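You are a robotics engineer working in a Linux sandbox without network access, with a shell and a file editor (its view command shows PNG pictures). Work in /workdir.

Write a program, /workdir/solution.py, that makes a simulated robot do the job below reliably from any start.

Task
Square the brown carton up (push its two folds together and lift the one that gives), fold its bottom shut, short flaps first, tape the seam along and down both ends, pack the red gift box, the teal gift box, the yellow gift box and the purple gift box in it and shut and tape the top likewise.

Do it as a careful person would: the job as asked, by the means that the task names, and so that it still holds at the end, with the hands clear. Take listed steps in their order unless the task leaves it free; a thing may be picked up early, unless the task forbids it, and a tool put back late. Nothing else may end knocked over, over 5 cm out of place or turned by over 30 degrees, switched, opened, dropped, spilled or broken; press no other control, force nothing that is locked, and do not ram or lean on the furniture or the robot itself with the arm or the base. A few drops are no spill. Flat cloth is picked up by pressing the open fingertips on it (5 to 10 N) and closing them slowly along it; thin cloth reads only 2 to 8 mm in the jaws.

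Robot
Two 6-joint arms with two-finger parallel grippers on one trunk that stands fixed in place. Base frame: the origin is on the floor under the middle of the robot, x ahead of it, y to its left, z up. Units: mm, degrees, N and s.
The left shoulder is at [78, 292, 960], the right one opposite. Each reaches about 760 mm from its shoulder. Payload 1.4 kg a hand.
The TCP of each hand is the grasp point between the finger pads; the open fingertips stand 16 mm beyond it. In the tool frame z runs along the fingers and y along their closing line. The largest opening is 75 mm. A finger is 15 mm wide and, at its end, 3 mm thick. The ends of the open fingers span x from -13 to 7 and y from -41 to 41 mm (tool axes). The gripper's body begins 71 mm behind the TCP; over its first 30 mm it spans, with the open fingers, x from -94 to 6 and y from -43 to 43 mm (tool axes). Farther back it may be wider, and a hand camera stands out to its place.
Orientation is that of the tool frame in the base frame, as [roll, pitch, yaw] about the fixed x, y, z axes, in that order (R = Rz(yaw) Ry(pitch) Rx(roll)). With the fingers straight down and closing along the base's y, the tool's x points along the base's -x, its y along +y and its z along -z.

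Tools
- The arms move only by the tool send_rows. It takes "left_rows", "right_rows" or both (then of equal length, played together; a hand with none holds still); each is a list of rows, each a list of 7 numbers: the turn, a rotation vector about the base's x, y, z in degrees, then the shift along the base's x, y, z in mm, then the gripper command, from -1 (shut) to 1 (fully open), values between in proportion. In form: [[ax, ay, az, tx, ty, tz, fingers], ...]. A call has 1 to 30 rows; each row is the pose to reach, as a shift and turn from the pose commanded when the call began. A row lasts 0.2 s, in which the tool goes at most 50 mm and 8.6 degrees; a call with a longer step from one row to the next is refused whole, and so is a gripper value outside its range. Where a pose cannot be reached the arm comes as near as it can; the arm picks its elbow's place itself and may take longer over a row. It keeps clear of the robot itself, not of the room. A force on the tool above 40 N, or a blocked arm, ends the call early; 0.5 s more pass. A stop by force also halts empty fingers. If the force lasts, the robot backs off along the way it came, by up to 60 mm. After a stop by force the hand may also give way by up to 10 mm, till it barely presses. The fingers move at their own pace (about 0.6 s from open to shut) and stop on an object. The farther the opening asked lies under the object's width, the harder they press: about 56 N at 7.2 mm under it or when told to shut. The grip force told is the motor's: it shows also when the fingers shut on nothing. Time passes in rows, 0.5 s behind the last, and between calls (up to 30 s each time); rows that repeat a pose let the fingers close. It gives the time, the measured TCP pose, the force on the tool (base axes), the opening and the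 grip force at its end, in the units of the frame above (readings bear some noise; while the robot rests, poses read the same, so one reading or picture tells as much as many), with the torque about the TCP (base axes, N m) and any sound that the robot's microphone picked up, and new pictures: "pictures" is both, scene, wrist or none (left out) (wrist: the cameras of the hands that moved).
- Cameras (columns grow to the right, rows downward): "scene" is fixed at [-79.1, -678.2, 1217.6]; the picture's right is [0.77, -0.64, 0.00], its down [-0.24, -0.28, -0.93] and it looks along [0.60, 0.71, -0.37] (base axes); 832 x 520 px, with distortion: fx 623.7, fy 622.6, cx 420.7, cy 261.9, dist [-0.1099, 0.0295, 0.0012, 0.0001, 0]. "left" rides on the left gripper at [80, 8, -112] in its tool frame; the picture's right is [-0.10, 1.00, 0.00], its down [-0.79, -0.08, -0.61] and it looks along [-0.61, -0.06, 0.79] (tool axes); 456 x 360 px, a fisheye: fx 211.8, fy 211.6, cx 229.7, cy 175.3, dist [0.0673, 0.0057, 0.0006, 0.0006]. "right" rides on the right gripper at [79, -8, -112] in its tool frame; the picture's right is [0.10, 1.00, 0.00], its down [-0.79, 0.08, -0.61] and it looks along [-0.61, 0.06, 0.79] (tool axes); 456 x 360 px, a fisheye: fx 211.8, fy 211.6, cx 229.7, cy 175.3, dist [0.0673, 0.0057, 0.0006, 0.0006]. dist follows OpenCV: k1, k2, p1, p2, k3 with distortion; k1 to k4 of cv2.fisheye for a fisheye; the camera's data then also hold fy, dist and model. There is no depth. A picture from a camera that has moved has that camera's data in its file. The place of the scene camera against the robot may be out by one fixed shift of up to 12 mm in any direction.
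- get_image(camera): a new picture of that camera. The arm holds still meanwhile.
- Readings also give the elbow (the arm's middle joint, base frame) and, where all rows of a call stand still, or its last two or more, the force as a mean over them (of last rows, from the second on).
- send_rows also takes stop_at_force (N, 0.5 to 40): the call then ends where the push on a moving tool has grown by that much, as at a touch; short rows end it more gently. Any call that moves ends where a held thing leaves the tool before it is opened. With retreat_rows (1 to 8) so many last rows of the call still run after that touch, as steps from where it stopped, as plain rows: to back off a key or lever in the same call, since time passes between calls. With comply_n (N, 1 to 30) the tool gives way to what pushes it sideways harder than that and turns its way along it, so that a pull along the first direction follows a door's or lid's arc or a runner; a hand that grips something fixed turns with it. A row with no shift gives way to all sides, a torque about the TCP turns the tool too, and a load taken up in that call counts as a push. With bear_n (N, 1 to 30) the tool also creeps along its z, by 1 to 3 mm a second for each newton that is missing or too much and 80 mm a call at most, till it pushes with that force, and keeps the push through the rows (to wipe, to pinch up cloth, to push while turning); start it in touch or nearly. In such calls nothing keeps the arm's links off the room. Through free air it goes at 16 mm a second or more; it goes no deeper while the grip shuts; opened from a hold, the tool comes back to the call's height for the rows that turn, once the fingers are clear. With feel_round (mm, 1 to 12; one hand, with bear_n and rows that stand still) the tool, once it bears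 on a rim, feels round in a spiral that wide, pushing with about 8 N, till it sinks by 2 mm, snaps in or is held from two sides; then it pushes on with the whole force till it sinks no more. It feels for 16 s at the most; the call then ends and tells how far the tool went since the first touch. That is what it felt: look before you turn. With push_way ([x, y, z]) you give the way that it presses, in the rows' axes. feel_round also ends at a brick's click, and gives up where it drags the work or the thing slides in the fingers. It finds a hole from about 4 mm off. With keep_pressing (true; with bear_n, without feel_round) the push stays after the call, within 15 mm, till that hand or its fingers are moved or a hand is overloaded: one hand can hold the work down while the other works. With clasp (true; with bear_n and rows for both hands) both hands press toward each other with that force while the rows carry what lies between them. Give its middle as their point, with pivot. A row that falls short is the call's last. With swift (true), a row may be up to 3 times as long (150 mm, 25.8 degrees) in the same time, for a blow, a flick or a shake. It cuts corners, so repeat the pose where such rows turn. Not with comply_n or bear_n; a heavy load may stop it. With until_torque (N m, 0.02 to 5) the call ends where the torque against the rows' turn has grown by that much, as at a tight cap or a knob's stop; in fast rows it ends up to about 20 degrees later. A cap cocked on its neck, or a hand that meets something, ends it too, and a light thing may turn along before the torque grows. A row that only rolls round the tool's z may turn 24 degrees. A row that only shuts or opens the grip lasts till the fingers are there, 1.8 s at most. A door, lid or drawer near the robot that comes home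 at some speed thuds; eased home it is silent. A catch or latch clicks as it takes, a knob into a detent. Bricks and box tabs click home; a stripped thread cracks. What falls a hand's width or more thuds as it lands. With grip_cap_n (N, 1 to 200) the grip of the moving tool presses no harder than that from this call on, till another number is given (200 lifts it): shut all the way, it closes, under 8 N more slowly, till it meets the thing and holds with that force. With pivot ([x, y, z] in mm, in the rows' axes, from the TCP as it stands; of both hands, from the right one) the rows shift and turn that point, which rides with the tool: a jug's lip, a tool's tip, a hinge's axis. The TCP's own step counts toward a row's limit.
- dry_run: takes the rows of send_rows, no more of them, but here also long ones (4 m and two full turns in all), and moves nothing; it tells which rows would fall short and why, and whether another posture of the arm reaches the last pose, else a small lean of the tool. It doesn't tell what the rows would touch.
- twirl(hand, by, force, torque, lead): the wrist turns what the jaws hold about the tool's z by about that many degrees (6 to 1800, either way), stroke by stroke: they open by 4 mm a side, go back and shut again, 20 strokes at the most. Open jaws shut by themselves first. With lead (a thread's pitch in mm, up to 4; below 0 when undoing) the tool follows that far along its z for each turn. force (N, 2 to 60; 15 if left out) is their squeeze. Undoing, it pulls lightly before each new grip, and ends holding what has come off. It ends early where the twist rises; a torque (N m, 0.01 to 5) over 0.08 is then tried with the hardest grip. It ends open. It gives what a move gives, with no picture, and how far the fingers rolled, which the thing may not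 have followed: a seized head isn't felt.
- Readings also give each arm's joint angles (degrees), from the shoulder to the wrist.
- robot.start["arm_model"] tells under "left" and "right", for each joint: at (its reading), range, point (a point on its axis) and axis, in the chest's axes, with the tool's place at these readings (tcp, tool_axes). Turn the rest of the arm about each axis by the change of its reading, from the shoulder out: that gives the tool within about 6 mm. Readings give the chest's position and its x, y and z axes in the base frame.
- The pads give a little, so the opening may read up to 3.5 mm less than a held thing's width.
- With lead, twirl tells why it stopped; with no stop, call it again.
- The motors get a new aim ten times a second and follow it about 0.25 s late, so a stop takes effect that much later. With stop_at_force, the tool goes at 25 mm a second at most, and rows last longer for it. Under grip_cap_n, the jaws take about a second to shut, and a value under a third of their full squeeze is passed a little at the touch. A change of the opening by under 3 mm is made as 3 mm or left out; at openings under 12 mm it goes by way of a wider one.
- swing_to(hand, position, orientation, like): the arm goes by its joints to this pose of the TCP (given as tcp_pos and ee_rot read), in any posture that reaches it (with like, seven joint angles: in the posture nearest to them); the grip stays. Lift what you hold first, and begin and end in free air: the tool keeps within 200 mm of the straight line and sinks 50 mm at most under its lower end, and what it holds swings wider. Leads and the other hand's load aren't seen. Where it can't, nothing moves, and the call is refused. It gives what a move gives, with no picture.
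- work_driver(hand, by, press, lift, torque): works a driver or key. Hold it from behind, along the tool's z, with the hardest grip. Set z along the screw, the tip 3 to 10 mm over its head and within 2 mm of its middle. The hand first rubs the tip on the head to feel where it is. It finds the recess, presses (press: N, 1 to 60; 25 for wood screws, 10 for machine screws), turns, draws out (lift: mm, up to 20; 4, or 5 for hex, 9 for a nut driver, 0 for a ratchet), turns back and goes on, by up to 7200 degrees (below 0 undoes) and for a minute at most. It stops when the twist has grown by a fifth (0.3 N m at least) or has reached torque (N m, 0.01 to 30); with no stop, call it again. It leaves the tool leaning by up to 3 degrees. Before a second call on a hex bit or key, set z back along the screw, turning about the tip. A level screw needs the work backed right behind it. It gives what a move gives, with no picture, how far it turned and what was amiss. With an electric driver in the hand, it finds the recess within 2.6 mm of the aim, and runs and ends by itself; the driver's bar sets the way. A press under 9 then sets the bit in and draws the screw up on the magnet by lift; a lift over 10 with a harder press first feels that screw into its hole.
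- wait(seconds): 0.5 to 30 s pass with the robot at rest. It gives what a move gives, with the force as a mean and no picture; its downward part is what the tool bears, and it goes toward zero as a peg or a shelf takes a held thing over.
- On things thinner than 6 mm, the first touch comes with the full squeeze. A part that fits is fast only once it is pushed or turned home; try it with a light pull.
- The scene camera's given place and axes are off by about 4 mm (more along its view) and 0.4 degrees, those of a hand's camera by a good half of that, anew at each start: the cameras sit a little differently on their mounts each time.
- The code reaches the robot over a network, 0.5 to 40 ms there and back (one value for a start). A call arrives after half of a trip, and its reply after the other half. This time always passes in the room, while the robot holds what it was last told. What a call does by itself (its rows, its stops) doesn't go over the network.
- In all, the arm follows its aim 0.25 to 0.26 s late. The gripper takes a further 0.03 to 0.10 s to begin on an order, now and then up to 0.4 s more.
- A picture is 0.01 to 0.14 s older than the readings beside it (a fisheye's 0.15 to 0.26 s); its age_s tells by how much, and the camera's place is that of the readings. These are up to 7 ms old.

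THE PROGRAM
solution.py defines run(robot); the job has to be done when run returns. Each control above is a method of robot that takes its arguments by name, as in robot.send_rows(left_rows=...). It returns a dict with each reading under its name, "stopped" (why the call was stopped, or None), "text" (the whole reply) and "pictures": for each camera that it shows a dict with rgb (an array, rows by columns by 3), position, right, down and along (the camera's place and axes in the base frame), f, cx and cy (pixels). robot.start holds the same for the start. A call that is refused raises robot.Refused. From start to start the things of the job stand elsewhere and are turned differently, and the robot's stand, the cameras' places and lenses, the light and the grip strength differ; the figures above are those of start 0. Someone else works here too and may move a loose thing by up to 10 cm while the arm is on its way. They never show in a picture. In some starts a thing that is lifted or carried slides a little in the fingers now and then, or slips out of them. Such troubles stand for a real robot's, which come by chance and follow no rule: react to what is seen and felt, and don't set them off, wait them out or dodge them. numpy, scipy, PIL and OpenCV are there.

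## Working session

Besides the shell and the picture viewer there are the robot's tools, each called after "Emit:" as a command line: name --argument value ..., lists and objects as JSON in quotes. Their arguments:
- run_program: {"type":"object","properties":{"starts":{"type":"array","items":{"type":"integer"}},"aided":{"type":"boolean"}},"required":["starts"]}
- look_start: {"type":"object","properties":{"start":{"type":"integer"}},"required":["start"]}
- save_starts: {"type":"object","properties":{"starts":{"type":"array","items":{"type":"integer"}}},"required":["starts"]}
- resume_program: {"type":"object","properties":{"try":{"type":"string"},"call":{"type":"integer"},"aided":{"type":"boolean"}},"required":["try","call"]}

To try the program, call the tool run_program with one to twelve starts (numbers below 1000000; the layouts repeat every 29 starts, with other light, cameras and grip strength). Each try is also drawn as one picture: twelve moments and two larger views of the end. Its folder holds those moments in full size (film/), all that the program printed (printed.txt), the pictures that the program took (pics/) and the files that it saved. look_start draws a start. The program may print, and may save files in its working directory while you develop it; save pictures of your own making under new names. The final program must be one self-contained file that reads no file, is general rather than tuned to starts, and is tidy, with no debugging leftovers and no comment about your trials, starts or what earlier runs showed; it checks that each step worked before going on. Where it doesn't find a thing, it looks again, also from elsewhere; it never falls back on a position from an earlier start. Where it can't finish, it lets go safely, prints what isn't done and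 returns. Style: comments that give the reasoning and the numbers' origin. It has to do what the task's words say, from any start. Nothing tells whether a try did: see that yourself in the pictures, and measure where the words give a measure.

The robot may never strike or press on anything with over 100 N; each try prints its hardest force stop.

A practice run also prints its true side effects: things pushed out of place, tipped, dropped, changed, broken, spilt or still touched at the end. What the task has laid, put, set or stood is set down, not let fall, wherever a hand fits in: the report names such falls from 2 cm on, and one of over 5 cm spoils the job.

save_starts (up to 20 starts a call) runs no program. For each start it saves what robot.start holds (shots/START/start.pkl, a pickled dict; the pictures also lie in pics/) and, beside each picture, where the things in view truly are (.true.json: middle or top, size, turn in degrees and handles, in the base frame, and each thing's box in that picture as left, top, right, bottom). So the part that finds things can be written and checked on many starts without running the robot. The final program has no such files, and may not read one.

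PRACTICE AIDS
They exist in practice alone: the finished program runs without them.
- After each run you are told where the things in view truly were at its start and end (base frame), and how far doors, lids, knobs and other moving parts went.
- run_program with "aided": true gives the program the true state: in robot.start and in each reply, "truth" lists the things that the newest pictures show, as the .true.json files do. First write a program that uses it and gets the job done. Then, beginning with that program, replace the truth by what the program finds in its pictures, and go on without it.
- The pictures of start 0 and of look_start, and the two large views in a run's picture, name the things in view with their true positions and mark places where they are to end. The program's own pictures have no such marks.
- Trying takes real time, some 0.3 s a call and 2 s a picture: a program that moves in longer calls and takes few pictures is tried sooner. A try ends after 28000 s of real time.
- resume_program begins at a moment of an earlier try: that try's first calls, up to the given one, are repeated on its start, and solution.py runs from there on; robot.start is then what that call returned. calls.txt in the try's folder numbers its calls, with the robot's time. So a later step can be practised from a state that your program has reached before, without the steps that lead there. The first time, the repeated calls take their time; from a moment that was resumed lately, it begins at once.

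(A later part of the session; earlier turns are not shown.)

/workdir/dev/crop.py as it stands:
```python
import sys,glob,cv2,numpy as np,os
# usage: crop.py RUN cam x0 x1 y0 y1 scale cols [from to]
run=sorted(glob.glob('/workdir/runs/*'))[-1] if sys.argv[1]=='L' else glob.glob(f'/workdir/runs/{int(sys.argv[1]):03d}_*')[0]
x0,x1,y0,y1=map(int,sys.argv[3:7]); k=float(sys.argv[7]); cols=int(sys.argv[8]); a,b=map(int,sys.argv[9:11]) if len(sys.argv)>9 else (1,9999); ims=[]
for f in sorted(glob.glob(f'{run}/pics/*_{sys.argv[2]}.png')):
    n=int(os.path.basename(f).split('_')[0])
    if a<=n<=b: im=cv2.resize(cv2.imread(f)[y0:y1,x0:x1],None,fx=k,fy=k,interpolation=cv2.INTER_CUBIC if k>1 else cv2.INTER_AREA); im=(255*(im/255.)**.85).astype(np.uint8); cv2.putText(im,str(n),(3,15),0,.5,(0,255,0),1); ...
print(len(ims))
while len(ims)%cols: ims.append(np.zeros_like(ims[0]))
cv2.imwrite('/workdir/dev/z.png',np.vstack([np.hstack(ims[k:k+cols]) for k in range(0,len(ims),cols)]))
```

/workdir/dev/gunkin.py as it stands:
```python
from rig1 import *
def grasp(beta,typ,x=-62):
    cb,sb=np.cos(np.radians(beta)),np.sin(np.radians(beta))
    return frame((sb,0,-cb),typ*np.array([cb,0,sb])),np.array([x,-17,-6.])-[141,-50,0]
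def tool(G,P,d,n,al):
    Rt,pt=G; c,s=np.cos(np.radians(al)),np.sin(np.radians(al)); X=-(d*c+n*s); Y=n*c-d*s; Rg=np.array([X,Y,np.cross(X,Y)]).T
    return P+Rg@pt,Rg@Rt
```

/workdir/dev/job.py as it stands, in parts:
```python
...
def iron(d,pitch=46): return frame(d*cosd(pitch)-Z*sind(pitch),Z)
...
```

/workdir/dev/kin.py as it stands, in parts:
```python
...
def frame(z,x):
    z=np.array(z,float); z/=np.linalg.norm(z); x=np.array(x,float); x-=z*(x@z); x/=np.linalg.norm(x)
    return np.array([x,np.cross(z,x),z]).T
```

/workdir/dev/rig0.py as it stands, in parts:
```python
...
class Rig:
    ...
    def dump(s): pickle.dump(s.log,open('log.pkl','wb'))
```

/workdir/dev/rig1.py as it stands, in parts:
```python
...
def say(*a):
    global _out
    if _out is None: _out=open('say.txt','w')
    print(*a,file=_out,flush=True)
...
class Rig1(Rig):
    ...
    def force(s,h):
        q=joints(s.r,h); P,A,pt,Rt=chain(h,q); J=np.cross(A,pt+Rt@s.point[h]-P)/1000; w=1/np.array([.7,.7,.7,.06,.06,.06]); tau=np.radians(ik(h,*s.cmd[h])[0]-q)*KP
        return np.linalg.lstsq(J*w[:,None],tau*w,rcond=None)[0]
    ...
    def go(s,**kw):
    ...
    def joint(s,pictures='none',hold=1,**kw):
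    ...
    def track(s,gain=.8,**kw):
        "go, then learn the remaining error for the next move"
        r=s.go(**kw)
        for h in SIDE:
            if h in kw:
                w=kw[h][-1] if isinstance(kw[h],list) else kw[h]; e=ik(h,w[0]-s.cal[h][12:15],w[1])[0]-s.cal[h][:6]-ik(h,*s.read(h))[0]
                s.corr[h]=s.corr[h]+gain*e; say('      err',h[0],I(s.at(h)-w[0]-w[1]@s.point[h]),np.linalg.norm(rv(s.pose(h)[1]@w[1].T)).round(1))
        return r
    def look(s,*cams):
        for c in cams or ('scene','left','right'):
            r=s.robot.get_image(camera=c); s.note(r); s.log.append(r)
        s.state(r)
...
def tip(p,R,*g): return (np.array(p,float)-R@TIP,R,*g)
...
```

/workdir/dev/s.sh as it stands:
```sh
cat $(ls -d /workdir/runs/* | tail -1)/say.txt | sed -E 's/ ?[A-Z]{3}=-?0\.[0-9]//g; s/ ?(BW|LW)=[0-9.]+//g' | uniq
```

Emit:
resume_program --try "runs/038_start20" --call 94 --aided true

```text
start 20: the program ran to its end; ended at 328 s after 52 calls; force stops 0; side effects: tape gun is still touched; picture: runs/042_start20/film.png
truly, at the start (base frame, mm): red gift box middle [485.0, 70.0, 786.0], turned 89.0 degrees; brown carton inside top [358.0, -156.0, 818.0], turned -84.0 degrees; teal gift box middle [492.0, 170.0, 786.0], turned 82.0 degrees; yellow gift box middle [385.0, 77.0, 786.0], turned 84.0 degrees; purple gift box middle [393.0, 177.0, 786.0], turned 91.0 degrees; brown carton left bottom flap middle [314.0, -126.0, 748.0], turned to 0.0 degrees (shut 90.0, open 0.0); brown carton front bottom flap middle [314.0, -161.0, 742.0], turned to 0.0 degrees (shut 90.0, open 0.0); brown carton left wall middle [399.0, -117.0, 748.0], turned to 2.0 degrees (shut 90.0, open 0.0); brown carton back bottom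 flap middle [331.0, -310.0, 751.0], turned to 0.0 degrees (shut 90.0, open 0.0); brown carton back wall middle [419.0, -301.0, 751.0], turned to 178.0 degrees (shut 90.0, open 0.0); brown carton right bottom flap middle [338.0, -345.0, 744.0], turned to -0.0 degrees (shut 90.0, open 0.0); brown carton left top flap middle [483.0, -107.0, 748.0], turned to 0.0 degrees (shut 90.0, open 0.0); brown carton front top flap middle [491.0, -142.0, 742.0], turned to 0.0 degrees (shut 90.0, open 0.0); brown carton right wall middle [423.0, -336.0, 744.0], turned to 2.0 degrees (shut 90.0, open 0.0); gift board middle [439.0, 123.0, 744.0], turned 86.0 degrees; brown carton back top flap middle [507.0, -291.0, 751.0], turned to 0.0 degrees (shut 90.0, open 0.0)
truly, at the end (base frame, mm): brown carton middle [507.0, -125.0, 866.0], turned -113.0 degrees; red gift box middle [484.0, 79.0, 786.0], turned 95.0 degrees; brown carton inside top [578.0, -156.0, 911.0], turned -113.0 degrees; teal gift box middle [492.0, 170.0, 786.0], turned 82.0 degrees; yellow gift box middle [385.0, 77.0, 786.0], turned 84.0 degrees; purple gift box middle [393.0, 177.0, 786.0], turned 91.0 degrees; red tape gun middle [476.0, -560.0, 973.0], turned 29.0 degrees; brown carton front bottom flap middle [513.0, -128.0, 955.0], turned to 10.0 degrees (shut 90.0, open 0.0); brown carton right bottom flap middle [548.0, -222.0, 913.0], turned to 90.7 degrees (shut 90.0, open 0.0); brown carton left bottom flap middle [608.0, -87.0, 911.0], turned to 92.9 degrees (shut 90.0, open 0.0); tape board middle [461.0, -534.0, 744.0], turned -100.0 degrees; brown carton back bottom flap middle [648.0, -184.0, 955.0], turned to 1.3 degrees (shut 90.0, open 0.0); brown carton right wall middle [534.0, -257.0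, 866.0], turned to 90.8 degrees (shut 90.0, open 0.0); brown carton left wall middle [623.0, -52.0, 866.0], turned to 90.8 degrees (shut 90.0, open 0.0); brown carton front top flap middle [508.0, -126.0, 778.0], turned to 2.1 degrees (shut 90.0, open 0.0); brown carton back wall middle [649.0, -184.0, 866.0], turned to 89.2 degrees (shut 90.0, open 0.0)
truly, parts that move: brown carton left bottom flap turns from 90 (shut) to 0 (open) degrees: 0 at the start, 0 to 93.3 on the way, 92.9 at the end; brown carton front bottom flap turns from 90 (shut) to 0 (open) degrees: 0 at the start, 0 to 25.7 on the way, 10 at the end; brown carton left wall turns from 90 (shut) to 0 (open) degrees: 2 at the start, 2 to 92.5 on the way, 90.8 at the end; brown carton back bottom flap turns from 90 (shut) to 0 (open) degrees: 0 at the start, 0 to 1.3 on the way, 1.3 at the end; brown carton back wall turns from 90 (shut) to 0 (open) degrees: 178 at the start, 87.5 to 178 on the way, 89.2 at the end; brown carton right bottom flap turns from 90 (shut) to 0 (open) degrees: -0 at the start, -0 to 110.3 on the way, 90.7 at the end; brown carton left top flap turns from 90 (shut) to 0 (open) degrees: 0 at the start, 0 to 0.8 on the way, 0.8 at the end; brown carton front top flap turns from 90 (shut) to 0 (open) degrees: 0 at the start, -3 to 2.9 on the way, 2.1 at the end
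```

```bash
cd /workdir; sh dev/s.sh | head -52; python3 dev/crop.py L scene 200 700 0 420 0.53 6 0 160
```

```text
state restored
    BBF=1.3 LBF=93.3 RBF=90.8 RW=88.3 [ 429 -156  866]y-82.0t90
eased right 3.0
96 235.5 r(52,10,106) F(0,0,-1) o0  
97 237.4 r(50,28,28) F(0,1,-1) o0  
      err r (0,0,8) 1.4
98 241.3 r(57,22,-9) F(0,0,-14) o0  
    BBF=1.3 LBF=93.3 RBF=105.7 RW=88.3 [ 429 -156  867]y-82.0t90
[[0.29, -0.94, -0.19], [0.51, 0.32, -0.8]] [ 4.  9. 13.]
100 248.7 l(-9,-114,125) F(-5,6,-3) o0  
101 250.2 l(-9,-112,67) F(-2,2,-1) o0  
      err l (1,-1,5) 0.4
102 253.1 l(-15,-37,70) F(2,-1,-1) o0  
      err l (22,9,10) 4.7
    BBF=1.3 FBF=6.7 LBF=93.3 RBF=110.0 RW=92.4 [ 462 -136  873]y-96.0t90
104 254.9 l(-13,-31,57) F(5,-3,-5) o0  
      err l (7,5,10) 2.0
    BBF=1.3 FBF=12.3 FTF=-1.2 LBF=93.3 RBF=110.3 RW=92.5 [ 466 -134  873]y-98.0t90
106 256.6 l(-18,-31,24) F(4,-2,-6) o0  
      err l (-8,7,-4) 2.6
    BBF=1.3 FBF=14.5 FTF=-2.0 LBF=93.3 RBF=107.6 RW=92.4 [ 476 -128  866]y-102.0t90
108 258.3 l(-13,-30,15) F(2,-1,-10) o0  
      err l (-12,1,9) 1.8
    BBF=1.3 FBF=22.8 FTF=-2.7 LBF=93.3 RBF=106.2 RW=92.4 [ 477 -128  866]y-102.0t90
110 260.9 l(-15,-30,7) F(5,-4,-16) o0  
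eased right 5.0
111 264.4 r(57,11,109) F(0,-1,0) o0  
[[-0.94, -0.28, 0.2], [-0.31, 0.45, -0.84]] [30. 11.  9.]
eased right 7.0
112 270.7 r(43,116,129) F(3,1,0) o0  
eased right 1.0
113 272.2 r(44,115,72) F(-4,0,-2) o0  
      err r (2,1,10) 1.8
114 275.1 r(38,29,35) F(-1,0,-1) o0  
      err r (-33,2,-25) 9.3
    BBF=1.3 FBF=9.8 FTF=-1.3 LBF=93.0 RBF=90.8 RW=92.1 [ 512 -128  866]y-112.0t90
116 277.0 r(44,21,27) F(-3,0,0) o0  
      err r (-18,-1,-21) 6.1
    BBF=1.3 FBF=9.3 LBF=93.0 RBF=90.7 RW=91.2 [ 510 -127  866]y-112.0t90
118 278.9 r(48,26,27) F(-5,1,-5) o0  
      err r (2,-2,-1) 1.1
    BBF=1.3 FBF=9.0 LBF=92.9 RBF=90.7 RW=90.7 [ 510 -127  866]y-113.0t90
120 280.3 r(52,39,29) F(-4,2,-8) o0  
      err r (22,-4,23) 5.8
    BBF=1.3 FBF=18.6 LBF=92.9 RBF=90.7 RW=90.7 [ 509 -126  866]y-113.0t90
122 286.0 r(50,36,28) F(2,2,-8) o0  
    BBF=1.3 FBF=18.5 FTF=2.9 LBF=92.9 RBF=90.7 RW=90.6 [ 506 -125  866]y-113.0t90
124 289.9 l(-8,-35,52) F(-5,4,-3) o0 r(43,39,54) F(4,0,1) o0  
eased left 5.0
125 291.2 l(-9,-53,119) F(1,-1,2) o0 r(44,57,127) F(4,0,2) o0  
    BBF=1.3 FBF=10.0 FTF=2.1 LBF=92.9 RBF=90.7 RW=90.8 [ 507 -125  866]y-113.0t90
127 295.0 r(242,-88,170) F(-3,1,-2) o0  
10
```

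View /workdir/dev/z.png

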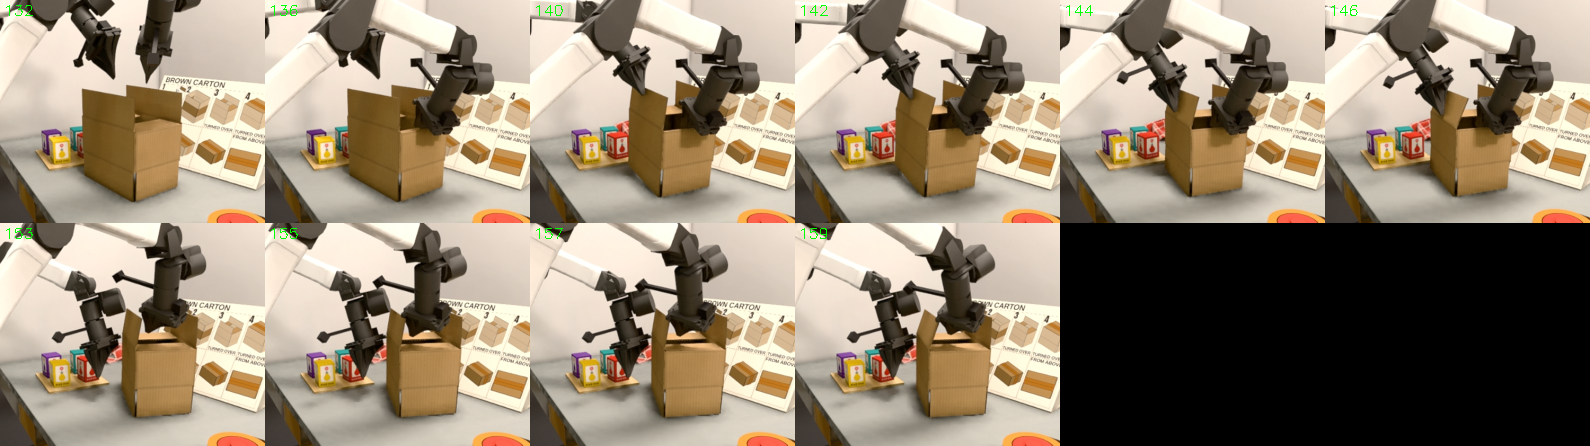

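```bash
cd /workdir
cat runs/030_start20/solution.py; cat > solution.py <<'E'
import sys; sys.path.insert(0,'/workdir/dev')
from job import *
o=np.array([402.43,-151.05,0]); Rc=Rz(-83.6); W=lambda u,v,z:o+Rc@[u,v,z]; U=Rc[:,0]; V=Rc[:,1]
def run(robot):
    g=Rig1(robot,20); g.loc=lambda p:Rc.T@(p-o); g.easy=False
    RL=frame((.3,-.4,-1),(-1,0,0))
    def slide(name,R,u,v,d,amp=55,F=8):
        g.joint(right=tip(W(u,v,810),R,-1)); g.track(right=tip(W(u,v,770),R),step=15); g.go(right=tip(W(u,v,753),R,-1,-F*Z),step=6)
        for a in (amp,-amp):
            g.go(right=tip(W(u,v,753)+d*a,R,-1,-F*Z),step=6,hold=0); say(name,a,Rc.T@g.force('right'))
        g.go(right=tip(W(u,v,753),R,-1,-F*Z),step=10); g.go(right=tip(W(u,v,810),R),step=15); g.look('scene')
    g.joint(left=tip(W(-20,0,800),RL,-1)); g.track(left=tip(W(-20,0,765),RL),step=15); g.go(left=tip(W(-20,0,748),RL,-1,-18*Z),step=8)
    slide('vertical',frame(-Z,-V),170,0,V,45)
    slide('yside',frame(-Z-U*.9,-V),150,0,V)
    slide('xside',frame(-Z+V*.9,-V),170,0,U)
    slide('iron',iron(Rz(-12)@-U,51),110,0,V)
    g.go(left=tip(W(-20,0,820),RL),step=15)
    slide('table',frame(-Z,-V),75,0,V,45)
    g.dump()
E
OMP_NUM_THREADS=1 python3 dev/fake.py 2>&1| grep -v '^ *$' | grep -v err | tail -3
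```

```text
import sys; sys.path.insert(0,'/workdir/dev')
from job import *
def run(robot):
    g=Rig1(robot,20); g.n0=59; P=np.array([400,-350,740.])
    g.go(right=tip((440,-390,900),g.aim['right'][1],-1))
    for name,z,x,op in (('vert',(0,0,-1),(-1,0,0),-1),('y12',(.21,0,-1),(0,1,0),-1),('y35',(.7,0,-1),(0,1,0),-1),('+x35',(.7,0,-1),(-1,0,0),-1),('-x25',(-.45,0,-1),(-1,0,0),-1),('open+x35',(.7,0,-1),(-1,0,0),-.3)):
        R=frame(z,x); p=P-[70*(z[0]<0),0,0]; say(name)
        g.joint(right=tip(p+60*Z,R,op)); g.go(right=tip(p,R,op),step=12); g.go(right=tip(p,R,op,-6*Z),step=8)
        g.go(right=tip(p+[0,20,0],R,op,np.array([0,7,-6])),step=8,hold=0); g.go(right=tip(p-[0,20,0],R,op,np.array([0,-7,-6])),step=10,hold=0)
        g.go(right=[tip(g.at('right'),R,op),tip(p+60*Z,R,op)],step=15)
    g.dump()
table -45 [-0.  0. -0.]
42 0.0 r(76,-4,738) F(-1,1,0) o0  
43 0.0 r(75,0,810) F(-1,1,0) o0  
```

Emit:
resume_program --try "runs/008_start20" --call 18 --aided true

```text
start 20: the program ran to its end; ended at 156 s after 44 calls; force stops 0; side effects: none; picture: runs/043_start20/film.png
truly, at the start (base frame, mm): red gift box middle [485.0, 70.0, 786.0], turned 89.0 degrees; brown carton inside top [358.0, -156.0, 818.0], turned -84.0 degrees; teal gift box middle [492.0, 170.0, 786.0], turned 82.0 degrees; yellow gift box middle [385.0, 77.0, 786.0], turned 84.0 degrees; purple gift box middle [393.0, 177.0, 786.0], turned 91.0 degrees; brown carton left bottom flap middle [314.0, -126.0, 748.0], turned to 0.0 degrees (shut 90.0, open 0.0); brown carton front bottom flap middle [314.0, -161.0, 742.0], turned to 0.0 degrees (shut 90.0, open 0.0); brown carton left wall middle [399.0, -117.0, 748.0], turned to 2.0 degrees (shut 90.0,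 open 0.0); brown carton back bottom flap middle [331.0, -310.0, 751.0], turned to 0.0 degrees (shut 90.0, open 0.0); brown carton back wall middle [419.0, -301.0, 751.0], turned to 178.0 degrees (shut 90.0, open 0.0); brown carton right bottom flap middle [338.0, -345.0, 744.0], turned to -0.0 degrees (shut 90.0, open 0.0); brown carton left top flap middle [483.0, -107.0, 748.0], turned to 0.0 degrees (shut 90.0, open 0.0); brown carton front top flap middle [491.0, -142.0, 742.0], turned to 0.0 degrees (shut 90.0, open 0.0); brown carton right wall middle [423.0, -336.0, 744.0], turned to 2.0 degrees (shut 90.0, open 0.0); gift board middle [439.0, 123.0, 744.0], turned 86.0 degrees; brown carton back top flap middle [507.0, -291.0, 751.0], turned to 0.0 degrees (shut 90.0, open 0.0)
truly, at the end (base frame, mm): brown carton middle [393.0, -150.0, 742.0], turned -83.0 degrees; red gift box middle [485.0, 70.0, 786.0], turned 89.0 degrees; brown carton inside top [349.0, -155.0, 818.0], turned -83.0 degrees; teal gift box middle [492.0, 170.0, 786.0], turned 82.0 degrees; yellow gift box middle [385.0, 77.0, 786.0], turned 84.0 degrees; purple gift box middle [393.0, 177.0, 786.0], turned 91.0 degrees; brown carton left wall middle [389.0, -115.0, 748.0], turned to 2.0 degrees (shut 90.0, open 0.0); brown carton back wall middle [410.0, -299.0, 751.0], turned to 178.0 degrees (shut 90.0, open 0.0); brown carton left top flap middle [473.0, -105.0, 748.0], turned to 0.0 degrees (shut 90.0, open 0.0); brown carton front top flap middle [481.0, -139.0, 742.0], turned to 0.1 degrees (shut 90.0, open 0.0); brown carton left bottom flap middle [305.0, -125.0, 748.0], turned to 0.0 degrees (shut 90.0, open 0.0); brown carton back top flap middle [499.0, -288.0, 751.0],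 turned to 0.0 degrees (shut 90.0, open 0.0); brown carton front bottom flap middle [305.0, -160.0, 742.0], turned to 0.1 degrees (shut 90.0, open 0.0); brown carton right wall middle [415.0, -334.0, 744.0], turned to 2.0 degrees (shut 90.0, open 0.0); brown carton back bottom flap middle [322.0, -309.0, 751.0], turned to 0.4 degrees (shut 90.0, open 0.0); brown carton right top flap middle [499.0, -324.0, 744.0], turned to -0.0 degrees (shut 90.0, open 0.0)
truly, parts that move: brown carton left bottom flap turns from 90 (shut) to 0 (open) degrees: 0 at the start, 0 to 0 on the way, 0 at the end; brown carton front bottom flap turns from 90 (shut) to 0 (open) degrees: 0 at the start, 0 to 0.1 on the way, 0.1 at the end; brown carton left wall turns from 90 (shut) to 0 (open) degrees: 2 at the start, 2 to 2 on the way, 2 at the end; brown carton back bottom flap turns from 90 (shut) to 0 (open) degrees: 0 at the start, 0 to 0.4 on the way, 0.4 at the end; brown carton back wall turns from 90 (shut) to 0 (open) degrees: 178 at the start, 178 to 178 on the way, 178 at the end; brown carton right bottom flap turns from 90 (shut) to 0 (open) degrees: -0 at the start, -0 to -0 on the way, -0 at the end; brown carton left top flap turns from 90 (shut) to 0 (open) degrees: 0 at the start, 0 to 0 on the way, 0 at the end; brown carton front top flap turns from 90 (shut) to 0 (open) degrees: 0 at the start, 0 to 0.1 on the way, 0.1 at the end
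```

```bash
cd /workdir; sh dev/s.sh | grep -v err | sed -E 's/ ?[A-Z]{2,3}=-?[0-9.]+//g'
```

```text
NO STATE
1 59.2 l(-23,0,802) F(3,-2,-1) o0  
2 60.5 l(-19,2,771) F(0,0,-1) o0  
3 64.8 l(-36,-8,748) F(2,-3,-23) o0  
4 67.3 r(172,0,810) F(1,0,-1) o0  
5 68.6 r(172,2,774) F(0,0,-1) o0  
6 70.7 r(169,-2,752) F(-3,1,-9) o0  
7 72.8 r(168,0,753) F(6,2,-9) o0  
vertical 45 [-0.08  3.55 -9.29]
8 76.3 r(172,-8,753) F(-5,-1,-5) o0  
vertical -45 [ 0.15 -2.85 -7.18]
9 78.1 r(169,-5,752) F(6,1,-10) o0  
10 79.8 r(169,-2,804) F(1,0,2) o0  
    [ 402 -152  742]y-84.0t0
12 81.9 r(150,0,812) F(2,0,0) o0  
13 83.2 r(150,0,773) F(-2,1,-1) o0  
14 85.7 r(156,4,753) F(-1,1,-10) o0  
15 88.0 r(151,23,756) F(8,1,-8) o0  
yside 55 [-1.28  4.39 -9.37]
16 92.3 r(160,-16,754) F(-8,0,-8) o0  
yside -55 [ -1.23  -3.88 -10.22]
17 94.2 r(157,-12,753) F(4,2,-8) o0  
18 96.1 r(150,-2,805) F(4,-1,-1) o0  
    [ 402 -153  742]y-84.0t0
20 99.6 r(170,-1,809) F(-2,1,1) o0  
21 100.9 r(170,1,774) F(0,0,-1) o0  
22 103.8 r(168,-13,753) F(11,0,-25) o0  
23 106.1 r(174,-12,754) F(5,-7,-19) o0  
xside 55 [  5.2    9.99 -23.07]
24 110.5 r(151,-7,755) F(4,8,-14) o0  
xside -55 [ -4.97   7.7  -17.24]
25 112.4 r(156,-6,754) F(6,-3,-14) o0  
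26 114.5 r(168,-2,805) F(-3,1,0) o0  
    [ 403 -153  742]y-84.0t0
28 120.8 r(110,-1,811) F(0,0,-1) o0  
29 122.1 r(111,1,773) F(-2,1,-1) o0  
30 124.6 r(113,-2,755) F(2,0,-12) o0  
31 126.9 r(111,6,756) F(10,3,-18) o0  
iron 55 [ -8.21  10.16 -14.96]
32 131.1 r(122,-24,755) F(-7,-2,-8) o0  
iron -55 [-0.44 -4.26 -6.07]
33 133.0 r(118,-19,755) F(6,5,-15) o0  
34 134.9 r(108,-2,805) F(3,0,0) o0  
    [ 403 -154  742]y-84.0t0
36 138.2 l(-22,-1,811) F(-2,2,0) o0  
37 143.7 r(75,-2,808) F(-1,1,2) o0  
38 145.0 r(74,3,775) F(0,-1,0) o0  
39 147.2 r(75,-2,752) F(1,1,-8) o0  
40 149.3 r(76,0,754) F(6,1,-10) o0  
table 45 [ 0.05  3.46 -9.89]
41 152.8 r(75,-10,753) F(-6,0,-6) o0  
table -45 [-0.   -2.62 -7.73]
42 154.5 r(77,-7,752) F(2,1,-8) o0  
43 156.2 r(76,-2,803) F(0,0,1) o0  
    [ 393 -150  742]y-83.0t0
```

```bash
cd /workdir; ls; ls dev; wc -l dev/*.py
```

```text
dev
pics
runs
shots
solution.py
start0
__pycache__
base.py
cal_13.pkl
cal_20.pkl
calfit.py
calfit2.py
crop.py
fake.py
gs.py
gunkin.py
job.py
kin.py
layouts.py
m0.png
m1.png
m2.png
mont.py
ov.py
overlay.py
plan.py
rig0.py
rig1.py
s.sh
states
t1.py
truecam.py
z.png
   52 dev/base.py
   62 dev/calfit.py
   22 dev/calfit2.py
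   10 dev/crop.py
   20 dev/fake.py
   15 dev/gs.py
    7 dev/gunkin.py
  122 dev/job.py
   31 dev/kin.py
    6 dev/layouts.py
   14 dev/mont.py
   11 dev/ov.py
   15 dev/overlay.py
   75 dev/plan.py
   41 dev/rig0.py
  155 dev/rig1.py
    9 dev/t1.py
   13 dev/truecam.py
  680 total
```

```bash
cd /workdir; cat dev/rig1.py
```

```text
import os
os.environ['OMP_NUM_THREADS']=os.environ['OPENBLAS_NUM_THREADS']='1'
from rig0 import *
import calfit
from scipy.optimize import least_squares
_out=None
KP=np.array([80,80,80,10,10,10.])
I=lambda v:'('+','.join(str(int(round(x))) for x in v)+')'
def say(*a):
    global _out
    if _out is None: _out=open('say.txt','w')
    print(*a,file=_out,flush=True)
from plan import *
_w=unit(np.random.default_rng(0).normal(size=(4000,3)))*(np.linspace(0,1,4000)**.6*30)[:,None]; EASE=Rot.from_rotvec(_w,degrees=True).as_matrix()
class Rig1(Rig):
    easy=True; gun=False; n0=0; point={'left':np.array([0,0,16.]),'right':np.array([0,0,16.])}
    def loc(s,p): return p
    def at(s,h): p,R=s.pose(h); return p+R@s.point[h]
    def force(s,h):
        q=joints(s.r,h); P,A,pt,Rt=chain(h,q); J=np.cross(A,pt+Rt@s.point[h]-P)/1000; w=1/np.array([.7,.7,.7,.06,.06,.06]); tau=np.radians(ik(h,*s.cmd[h])[0]-q)*KP
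        return np.linalg.lstsq(J*w[:,None],tau*w,rcond=None)[0]
    "true-frame rig, calibrated against the truth"
    def __init__(s,robot,tag):
        s.cal={h:np.zeros(15) for h in SIDE}; s.corr={h:np.zeros(6) for h in SIDE}; s.calfile=f'/workdir/dev/cal_{tag}.pkl'
        super().__init__(robot)
        if os.path.exists(s.calfile): s.cal=pickle.load(open(s.calfile,'rb'))
        if s.r['clock']>0:
            me=np.array(s.key().split('/')[-1].split('_'),float); F=[(abs(np.array(f.split('_'),float)-me).max(),f) for f in os.listdir('/workdir/dev/states')]
            if min(F)[0]>2: say('NO STATE')
            else: s.cmd,s.g,s.corr=pickle.load(open('/workdir/dev/states/'+min(F)[1],'rb')); say('state restored')
        s.aim={h:s.pose(h) for h in SIDE}
    def to_true(s,h,p,R):
        x=s.cal[h]; p,R=fk(h,ik(h,p,R)[0]+x[:6]); return p+x[12:15],R
    def to_read(s,h,p,R,F=None):
        x=s.cal[h]
        if s.easy:
            at=np.array(p,float)+R@s.point[h]; G=EASE@R; qq,mm,_=ikv(h,at-G@s.point[h]-x[12:15],G); qq=qq-x[:6]+s.corr[h]; mm=np.minimum(mm,np.minimum(qq-QLO,QHI-qq).min(-1)); k=np.argmax(mm>(4 if F is None else 8))
            if k: R=G[k]; p=at-R@s.point[h]; say('eased',h,np.linalg.norm(rv(EASE[k])).round())
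        q,m=ik(h,np.array(p,float)-x[12:15],R)
        if F is not None:
            P,A,pt,Rt=chain(h,q); at=pt+Rt@s.point[h]; q=q+np.degrees(np.cross(A,at-P)@np.array(F,float)/1000/KP)
        q=q-x[:6]+s.corr[h]
        m=min(m,(q-QLO).min(),(QHI-q).min())
        if m<1: raise Exception(f'unreachable {h} {np.array(p)} {q} {m}')
        return fk(h,q)
    def pose(s,h): return s.to_true(h,*s.read(h))
    def go(s,**kw):
        for h in SIDE:
            if h in kw:
                v=kw[h] if isinstance(kw[h],list) else [kw[h]]
                kw[h]=[(*s.to_read(h,w[0],w[1],*w[3:]),*w[2:3]) for w in v]
        r=s.move(**kw)
        s.aim={h:s.to_true(h,*s.cmd[h]) for h in SIDE}
        say(len(s.log)-1+s.n0,r['clock'],*[f"{h[0]}{I(s.loc(s.at(h)))} F{I(-np.array(r[h+'_ft_force']))} o{r[h+'_opening']:.0f}" for h in SIDE if h in kw],r['stopped'] or '',[l for l in r['text'].split('\n') if 'sound' in l or 'heard' in l] or '')
        return r
    def joint(s,pictures='none',hold=1,**kw):
        "free move, straight in joint space"
        P={}
        for h,w in kw.items():
            s.corr[h]=np.zeros(6)
            a=ik(h,*s.cmd[h])[0]; b=ik(h,*s.to_read(h,w[0],w[1]))[0]; P[h]=(a,b,w[2:])
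        n=max(2,*[int(max(abs(b-a).max()/6,np.linalg.norm(fk(h,a)[0]-fk(h,b)[0])/25))+1 for h,(a,b,_) in P.items()])
        ez,s.easy=s.easy,False
        r=s.go(**{h:[(*s.to_true(h,*fk(h,a+(b-a)*k/n)),*e) for k in range(1,n+1)] for h,(a,b,e) in P.items()},step=45,turn=8,pictures=pictures,hold=hold); s.easy=ez; return r
    def settle(s,n=2,**kw):
        for k in range(n):
            for h,w in kw.items(): s.corr[h]=s.corr[h]+.9*(ik(h,w[0]-s.cal[h][12:15],w[1])[0]-s.cal[h][:6]-ik(h,*s.read(h))[0])
            s.go(**kw)
    def track(s,gain=.8,**kw):
        "go, then learn the remaining error for the next move"
        r=s.go(**kw)
        for h in SIDE:
            if h in kw:
                w=kw[h][-1] if isinstance(kw[h],list) else kw[h]; e=ik(h,w[0]-s.cal[h][12:15],w[1])[0]-s.cal[h][:6]-ik(h,*s.read(h))[0]
                s.corr[h]=s.corr[h]+gain*e; say('      err',h[0],I(s.at(h)-w[0]-w[1]@s.point[h]),np.linalg.norm(rv(s.pose(h)[1]@w[1].T)).round(1))
        return r
    def look(s,*cams):
        for c in cams or ('scene','left','right'):
            r=s.robot.get_image(camera=c); s.note(r); s.log.append(r)
        s.state(r)
    def state(s,r):
        say('   ',' '.join(sorted(''.join(w[0] for w in t['name'].split()[2:]).upper().replace('F','f',0)+(f"={t['now']}" if 'now' in t else f"{np.array(t.get('centre',t.get('top'))).astype(int)}y{t.get('yaw')}t{t.get('tilt')}") for t in r.get('truth',[]) if ('carton' in t['name'] and 'inside' not in t['name']) or ('gun' in t['name'] and s.gun))))
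    def carton0(s):
        T={n:np.array(t.get('pivot',t.get('centre',t.get('top')))) for n,t in s.T.items()}
        d=T['brown carton back bottom flap']-T['brown carton front bottom flap']+T['brown carton back wall']-T['brown carton left wall']
        R=Rz(np.degrees(np.arctan2(d[1],d[0]))); return T['brown carton inside']*[1,1,0],R
    def calibrate(s):
        o,Rc=s.carton0(); C=o+Rc@[75,45,750]
        P,D=calfit.samples(calfit.OUT); P=P@Rc.T+o; D=D@Rc.T
        rng=np.random.default_rng(1)
        for h,other in (('right','left'),('left','right')):
            sg=SIDE[h]; s.move(**{other:([300,380*sg,1000],DOWN)}); V=[]
            while len(V)<7:
                R=Rz(rng.uniform(-60,60))@Ry(rng.uniform(-35,15))@Rx(rng.uniform(-30,30))@DOWN@Rz(rng.uniform(-70,70))
                look=R@[-.4,0,.92]; cam=C-look*rng.uniform(270,380)
                p=cam-R@[79,0,-112]; q,m=ik(h,p,R)
                if m<4 or p[2]<850 or cam[2]<880 or p[0]>620 or q[2]>135: continue
                a=s.cmd[h]; w=rv(R@a[1].T)
                if min(ik(h,a[0]+(p-a[0])*f,ex(w*f)@a[1])[1] for f in np.linspace(.1,1,10))<1: continue
                r=s.move(**{h:(p,R)},pictures='wrist',hold=3); c=r['pictures'][h]; pt,Rt=s.read(h)
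                _,_,(Pp,m,n,e)=calfit.fit(c,P,D,camR(c),np.array(c['position']))
                V.append((joints(r,h),c,Pp,m,n,Rt.T@camR(c),Rt.T@(c['position']-pt)))
            def res(x):
                out=[]
                for q,c,Pp,m,n,Rc_,pc in V:
                    p,R=fk(h,q+x[:6]); p=p+x[12:15]
                    out.append(((project(c,Pp,R@Rc_@ex(x[9:12]),p+R@(pc+x[6:9]))-m)*n).sum(1))
                return np.r_[np.concatenate(out),x/np.r_[[4]*6,[1.5]*3,[.25]*3,[15]*3]*3]
            r=least_squares(res,np.zeros(15),loss='soft_l1',f_scale=.5); s.cal[h]=r.x; say(h,r.x,np.median(abs(r.fun)))
            s.move(**{h:([300,-300*sg,1000],DOWN)})
        pickle.dump(s.cal,open(s.calfile,'wb'))
TIP=np.array([0,0,16.])
def tip(p,R,*g): return (np.array(p,float)-R@TIP,R,*g)
def view(g,h,target,look,dist,pix=(230,110),zmin=830,pictures='wrist'):
    look=np.array(look,float); look/=np.linalg.norm(look); cam=np.array(target)-look*dist; best=(-1e9,)
    c=g.log[0]['pictures'][h]; r0=g.log[0]; Rt=rpy(r0[h+'_ee_rot']); pc=Rt.T@(c['position']-np.array(r0[h+'_tcp_pos']))
    for px in (pix,(150,130),(310,130),(230,60),(230,160)):
        v=Rt.T@rays(c,np.array(px,float))
        for a in range(0,360,10):
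            R=ex(look*a)@frame(look,(-1,0.01,-.5))@frame(v,(1,0,0)).T; p=cam-R@pc; m=ik(h,p,R)[1]
            sc=min(m,12)-abs((a+180)%360-180)/20-(0 if px==pix else 4)
            if p[2]>zmin and m>5 and sc>best[0]: best=(sc,p,R)
    if len(best)==1: say('no view',target,look); return
    return g.joint(**{h:best[1:]},pictures=pictures,hold=3)
from plan import *
Z=np.array([0,0,1.])
def obstacles(T,gun=None,skip=()):
    O=[Box((700,0,640),np.eye(3),(1000,3000,200),'table'),Box((50,0,865),np.eye(3),(250,870,90),'plate'),Box((400,530,1000),np.eye(3),(2000,200,2000),'wall')]
    for n,t in T.items():
        if ('gift' in n or 'board' in n) and n not in skip and 'size' in t and 'centre' in t: O.append(Box(t['centre'],Rz(t['yaw']),t['size'],n))
    if gun is not None:
        c,R=np.array([*gun[:2],777.]),Rz(gun[2])
        O+=[Box(c+R@[-94,-16,0],R,(118,24,36),'handle'),Box(c+R@[125,-40,0],R,(60,50,58),'head')]+[Box(c+R@[20,6,0],R@Rz(a),(100,48,58),'roll') for a in (0,45,90,135)]
    return O
def other_body(g,h):
    p,R=g.aim[h]; return body(h,p,R,0)[:2]
CAMP={'left':np.array([80,8,-112.]),'right':np.array([79,-8,-112.])}
def view(g,h,target,look,dist,O=None,pictures='wrist',up=45):
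    "camera at target-look*dist, target about `up` deg above the picture's middle"
    look=unit(look); cam=np.array(target)-look*dist; ax=np.array([np.sin(np.radians(up-37.5)),0,np.cos(np.radians(up-37.5))])
    R,*e=choose(h,[cam],lambda G:ang(G@ax,look)**2/100,O or obstacles({}),opening=75,point=CAMP[h],skip=0,want=25)
    if e[1]<10 or e[2]<3: say('no view',target,look,e); return
    p,R0=g.pose(h)
    if p[2]<880: g.go(**{h:(p+[0,0,880-p[2]],R0)})
    q=cam-R@CAMP[h]
    if q[2]<880: 
        try: g.joint(**{h:(q+[0,0,880-q[2]],R)})
        except Exception: return
    return g.joint(**{h:(q,R)},pictures=pictures,hold=3)
def carton_pose(g):
    "front wall centre and its axes, from the truth"
    T={n[13:]:np.array(t.get('pivot',t.get('centre',t.get('top')))) for n,t in g.T.items() if 'carton' in n}; t=g.T['brown carton inside']
    R=Rz(t['yaw']); return np.array([*t['top'][:2],0])+R@[0,44.7,0],R
def turns(Ra,Rb,n): w=rv(Rb@Ra.T); return [ex(w*k/n)@Ra for k in range(1,n+1)]
sind=lambda a:np.sin(np.radians(a)); cosd=lambda a:np.cos(np.radians(a))
```

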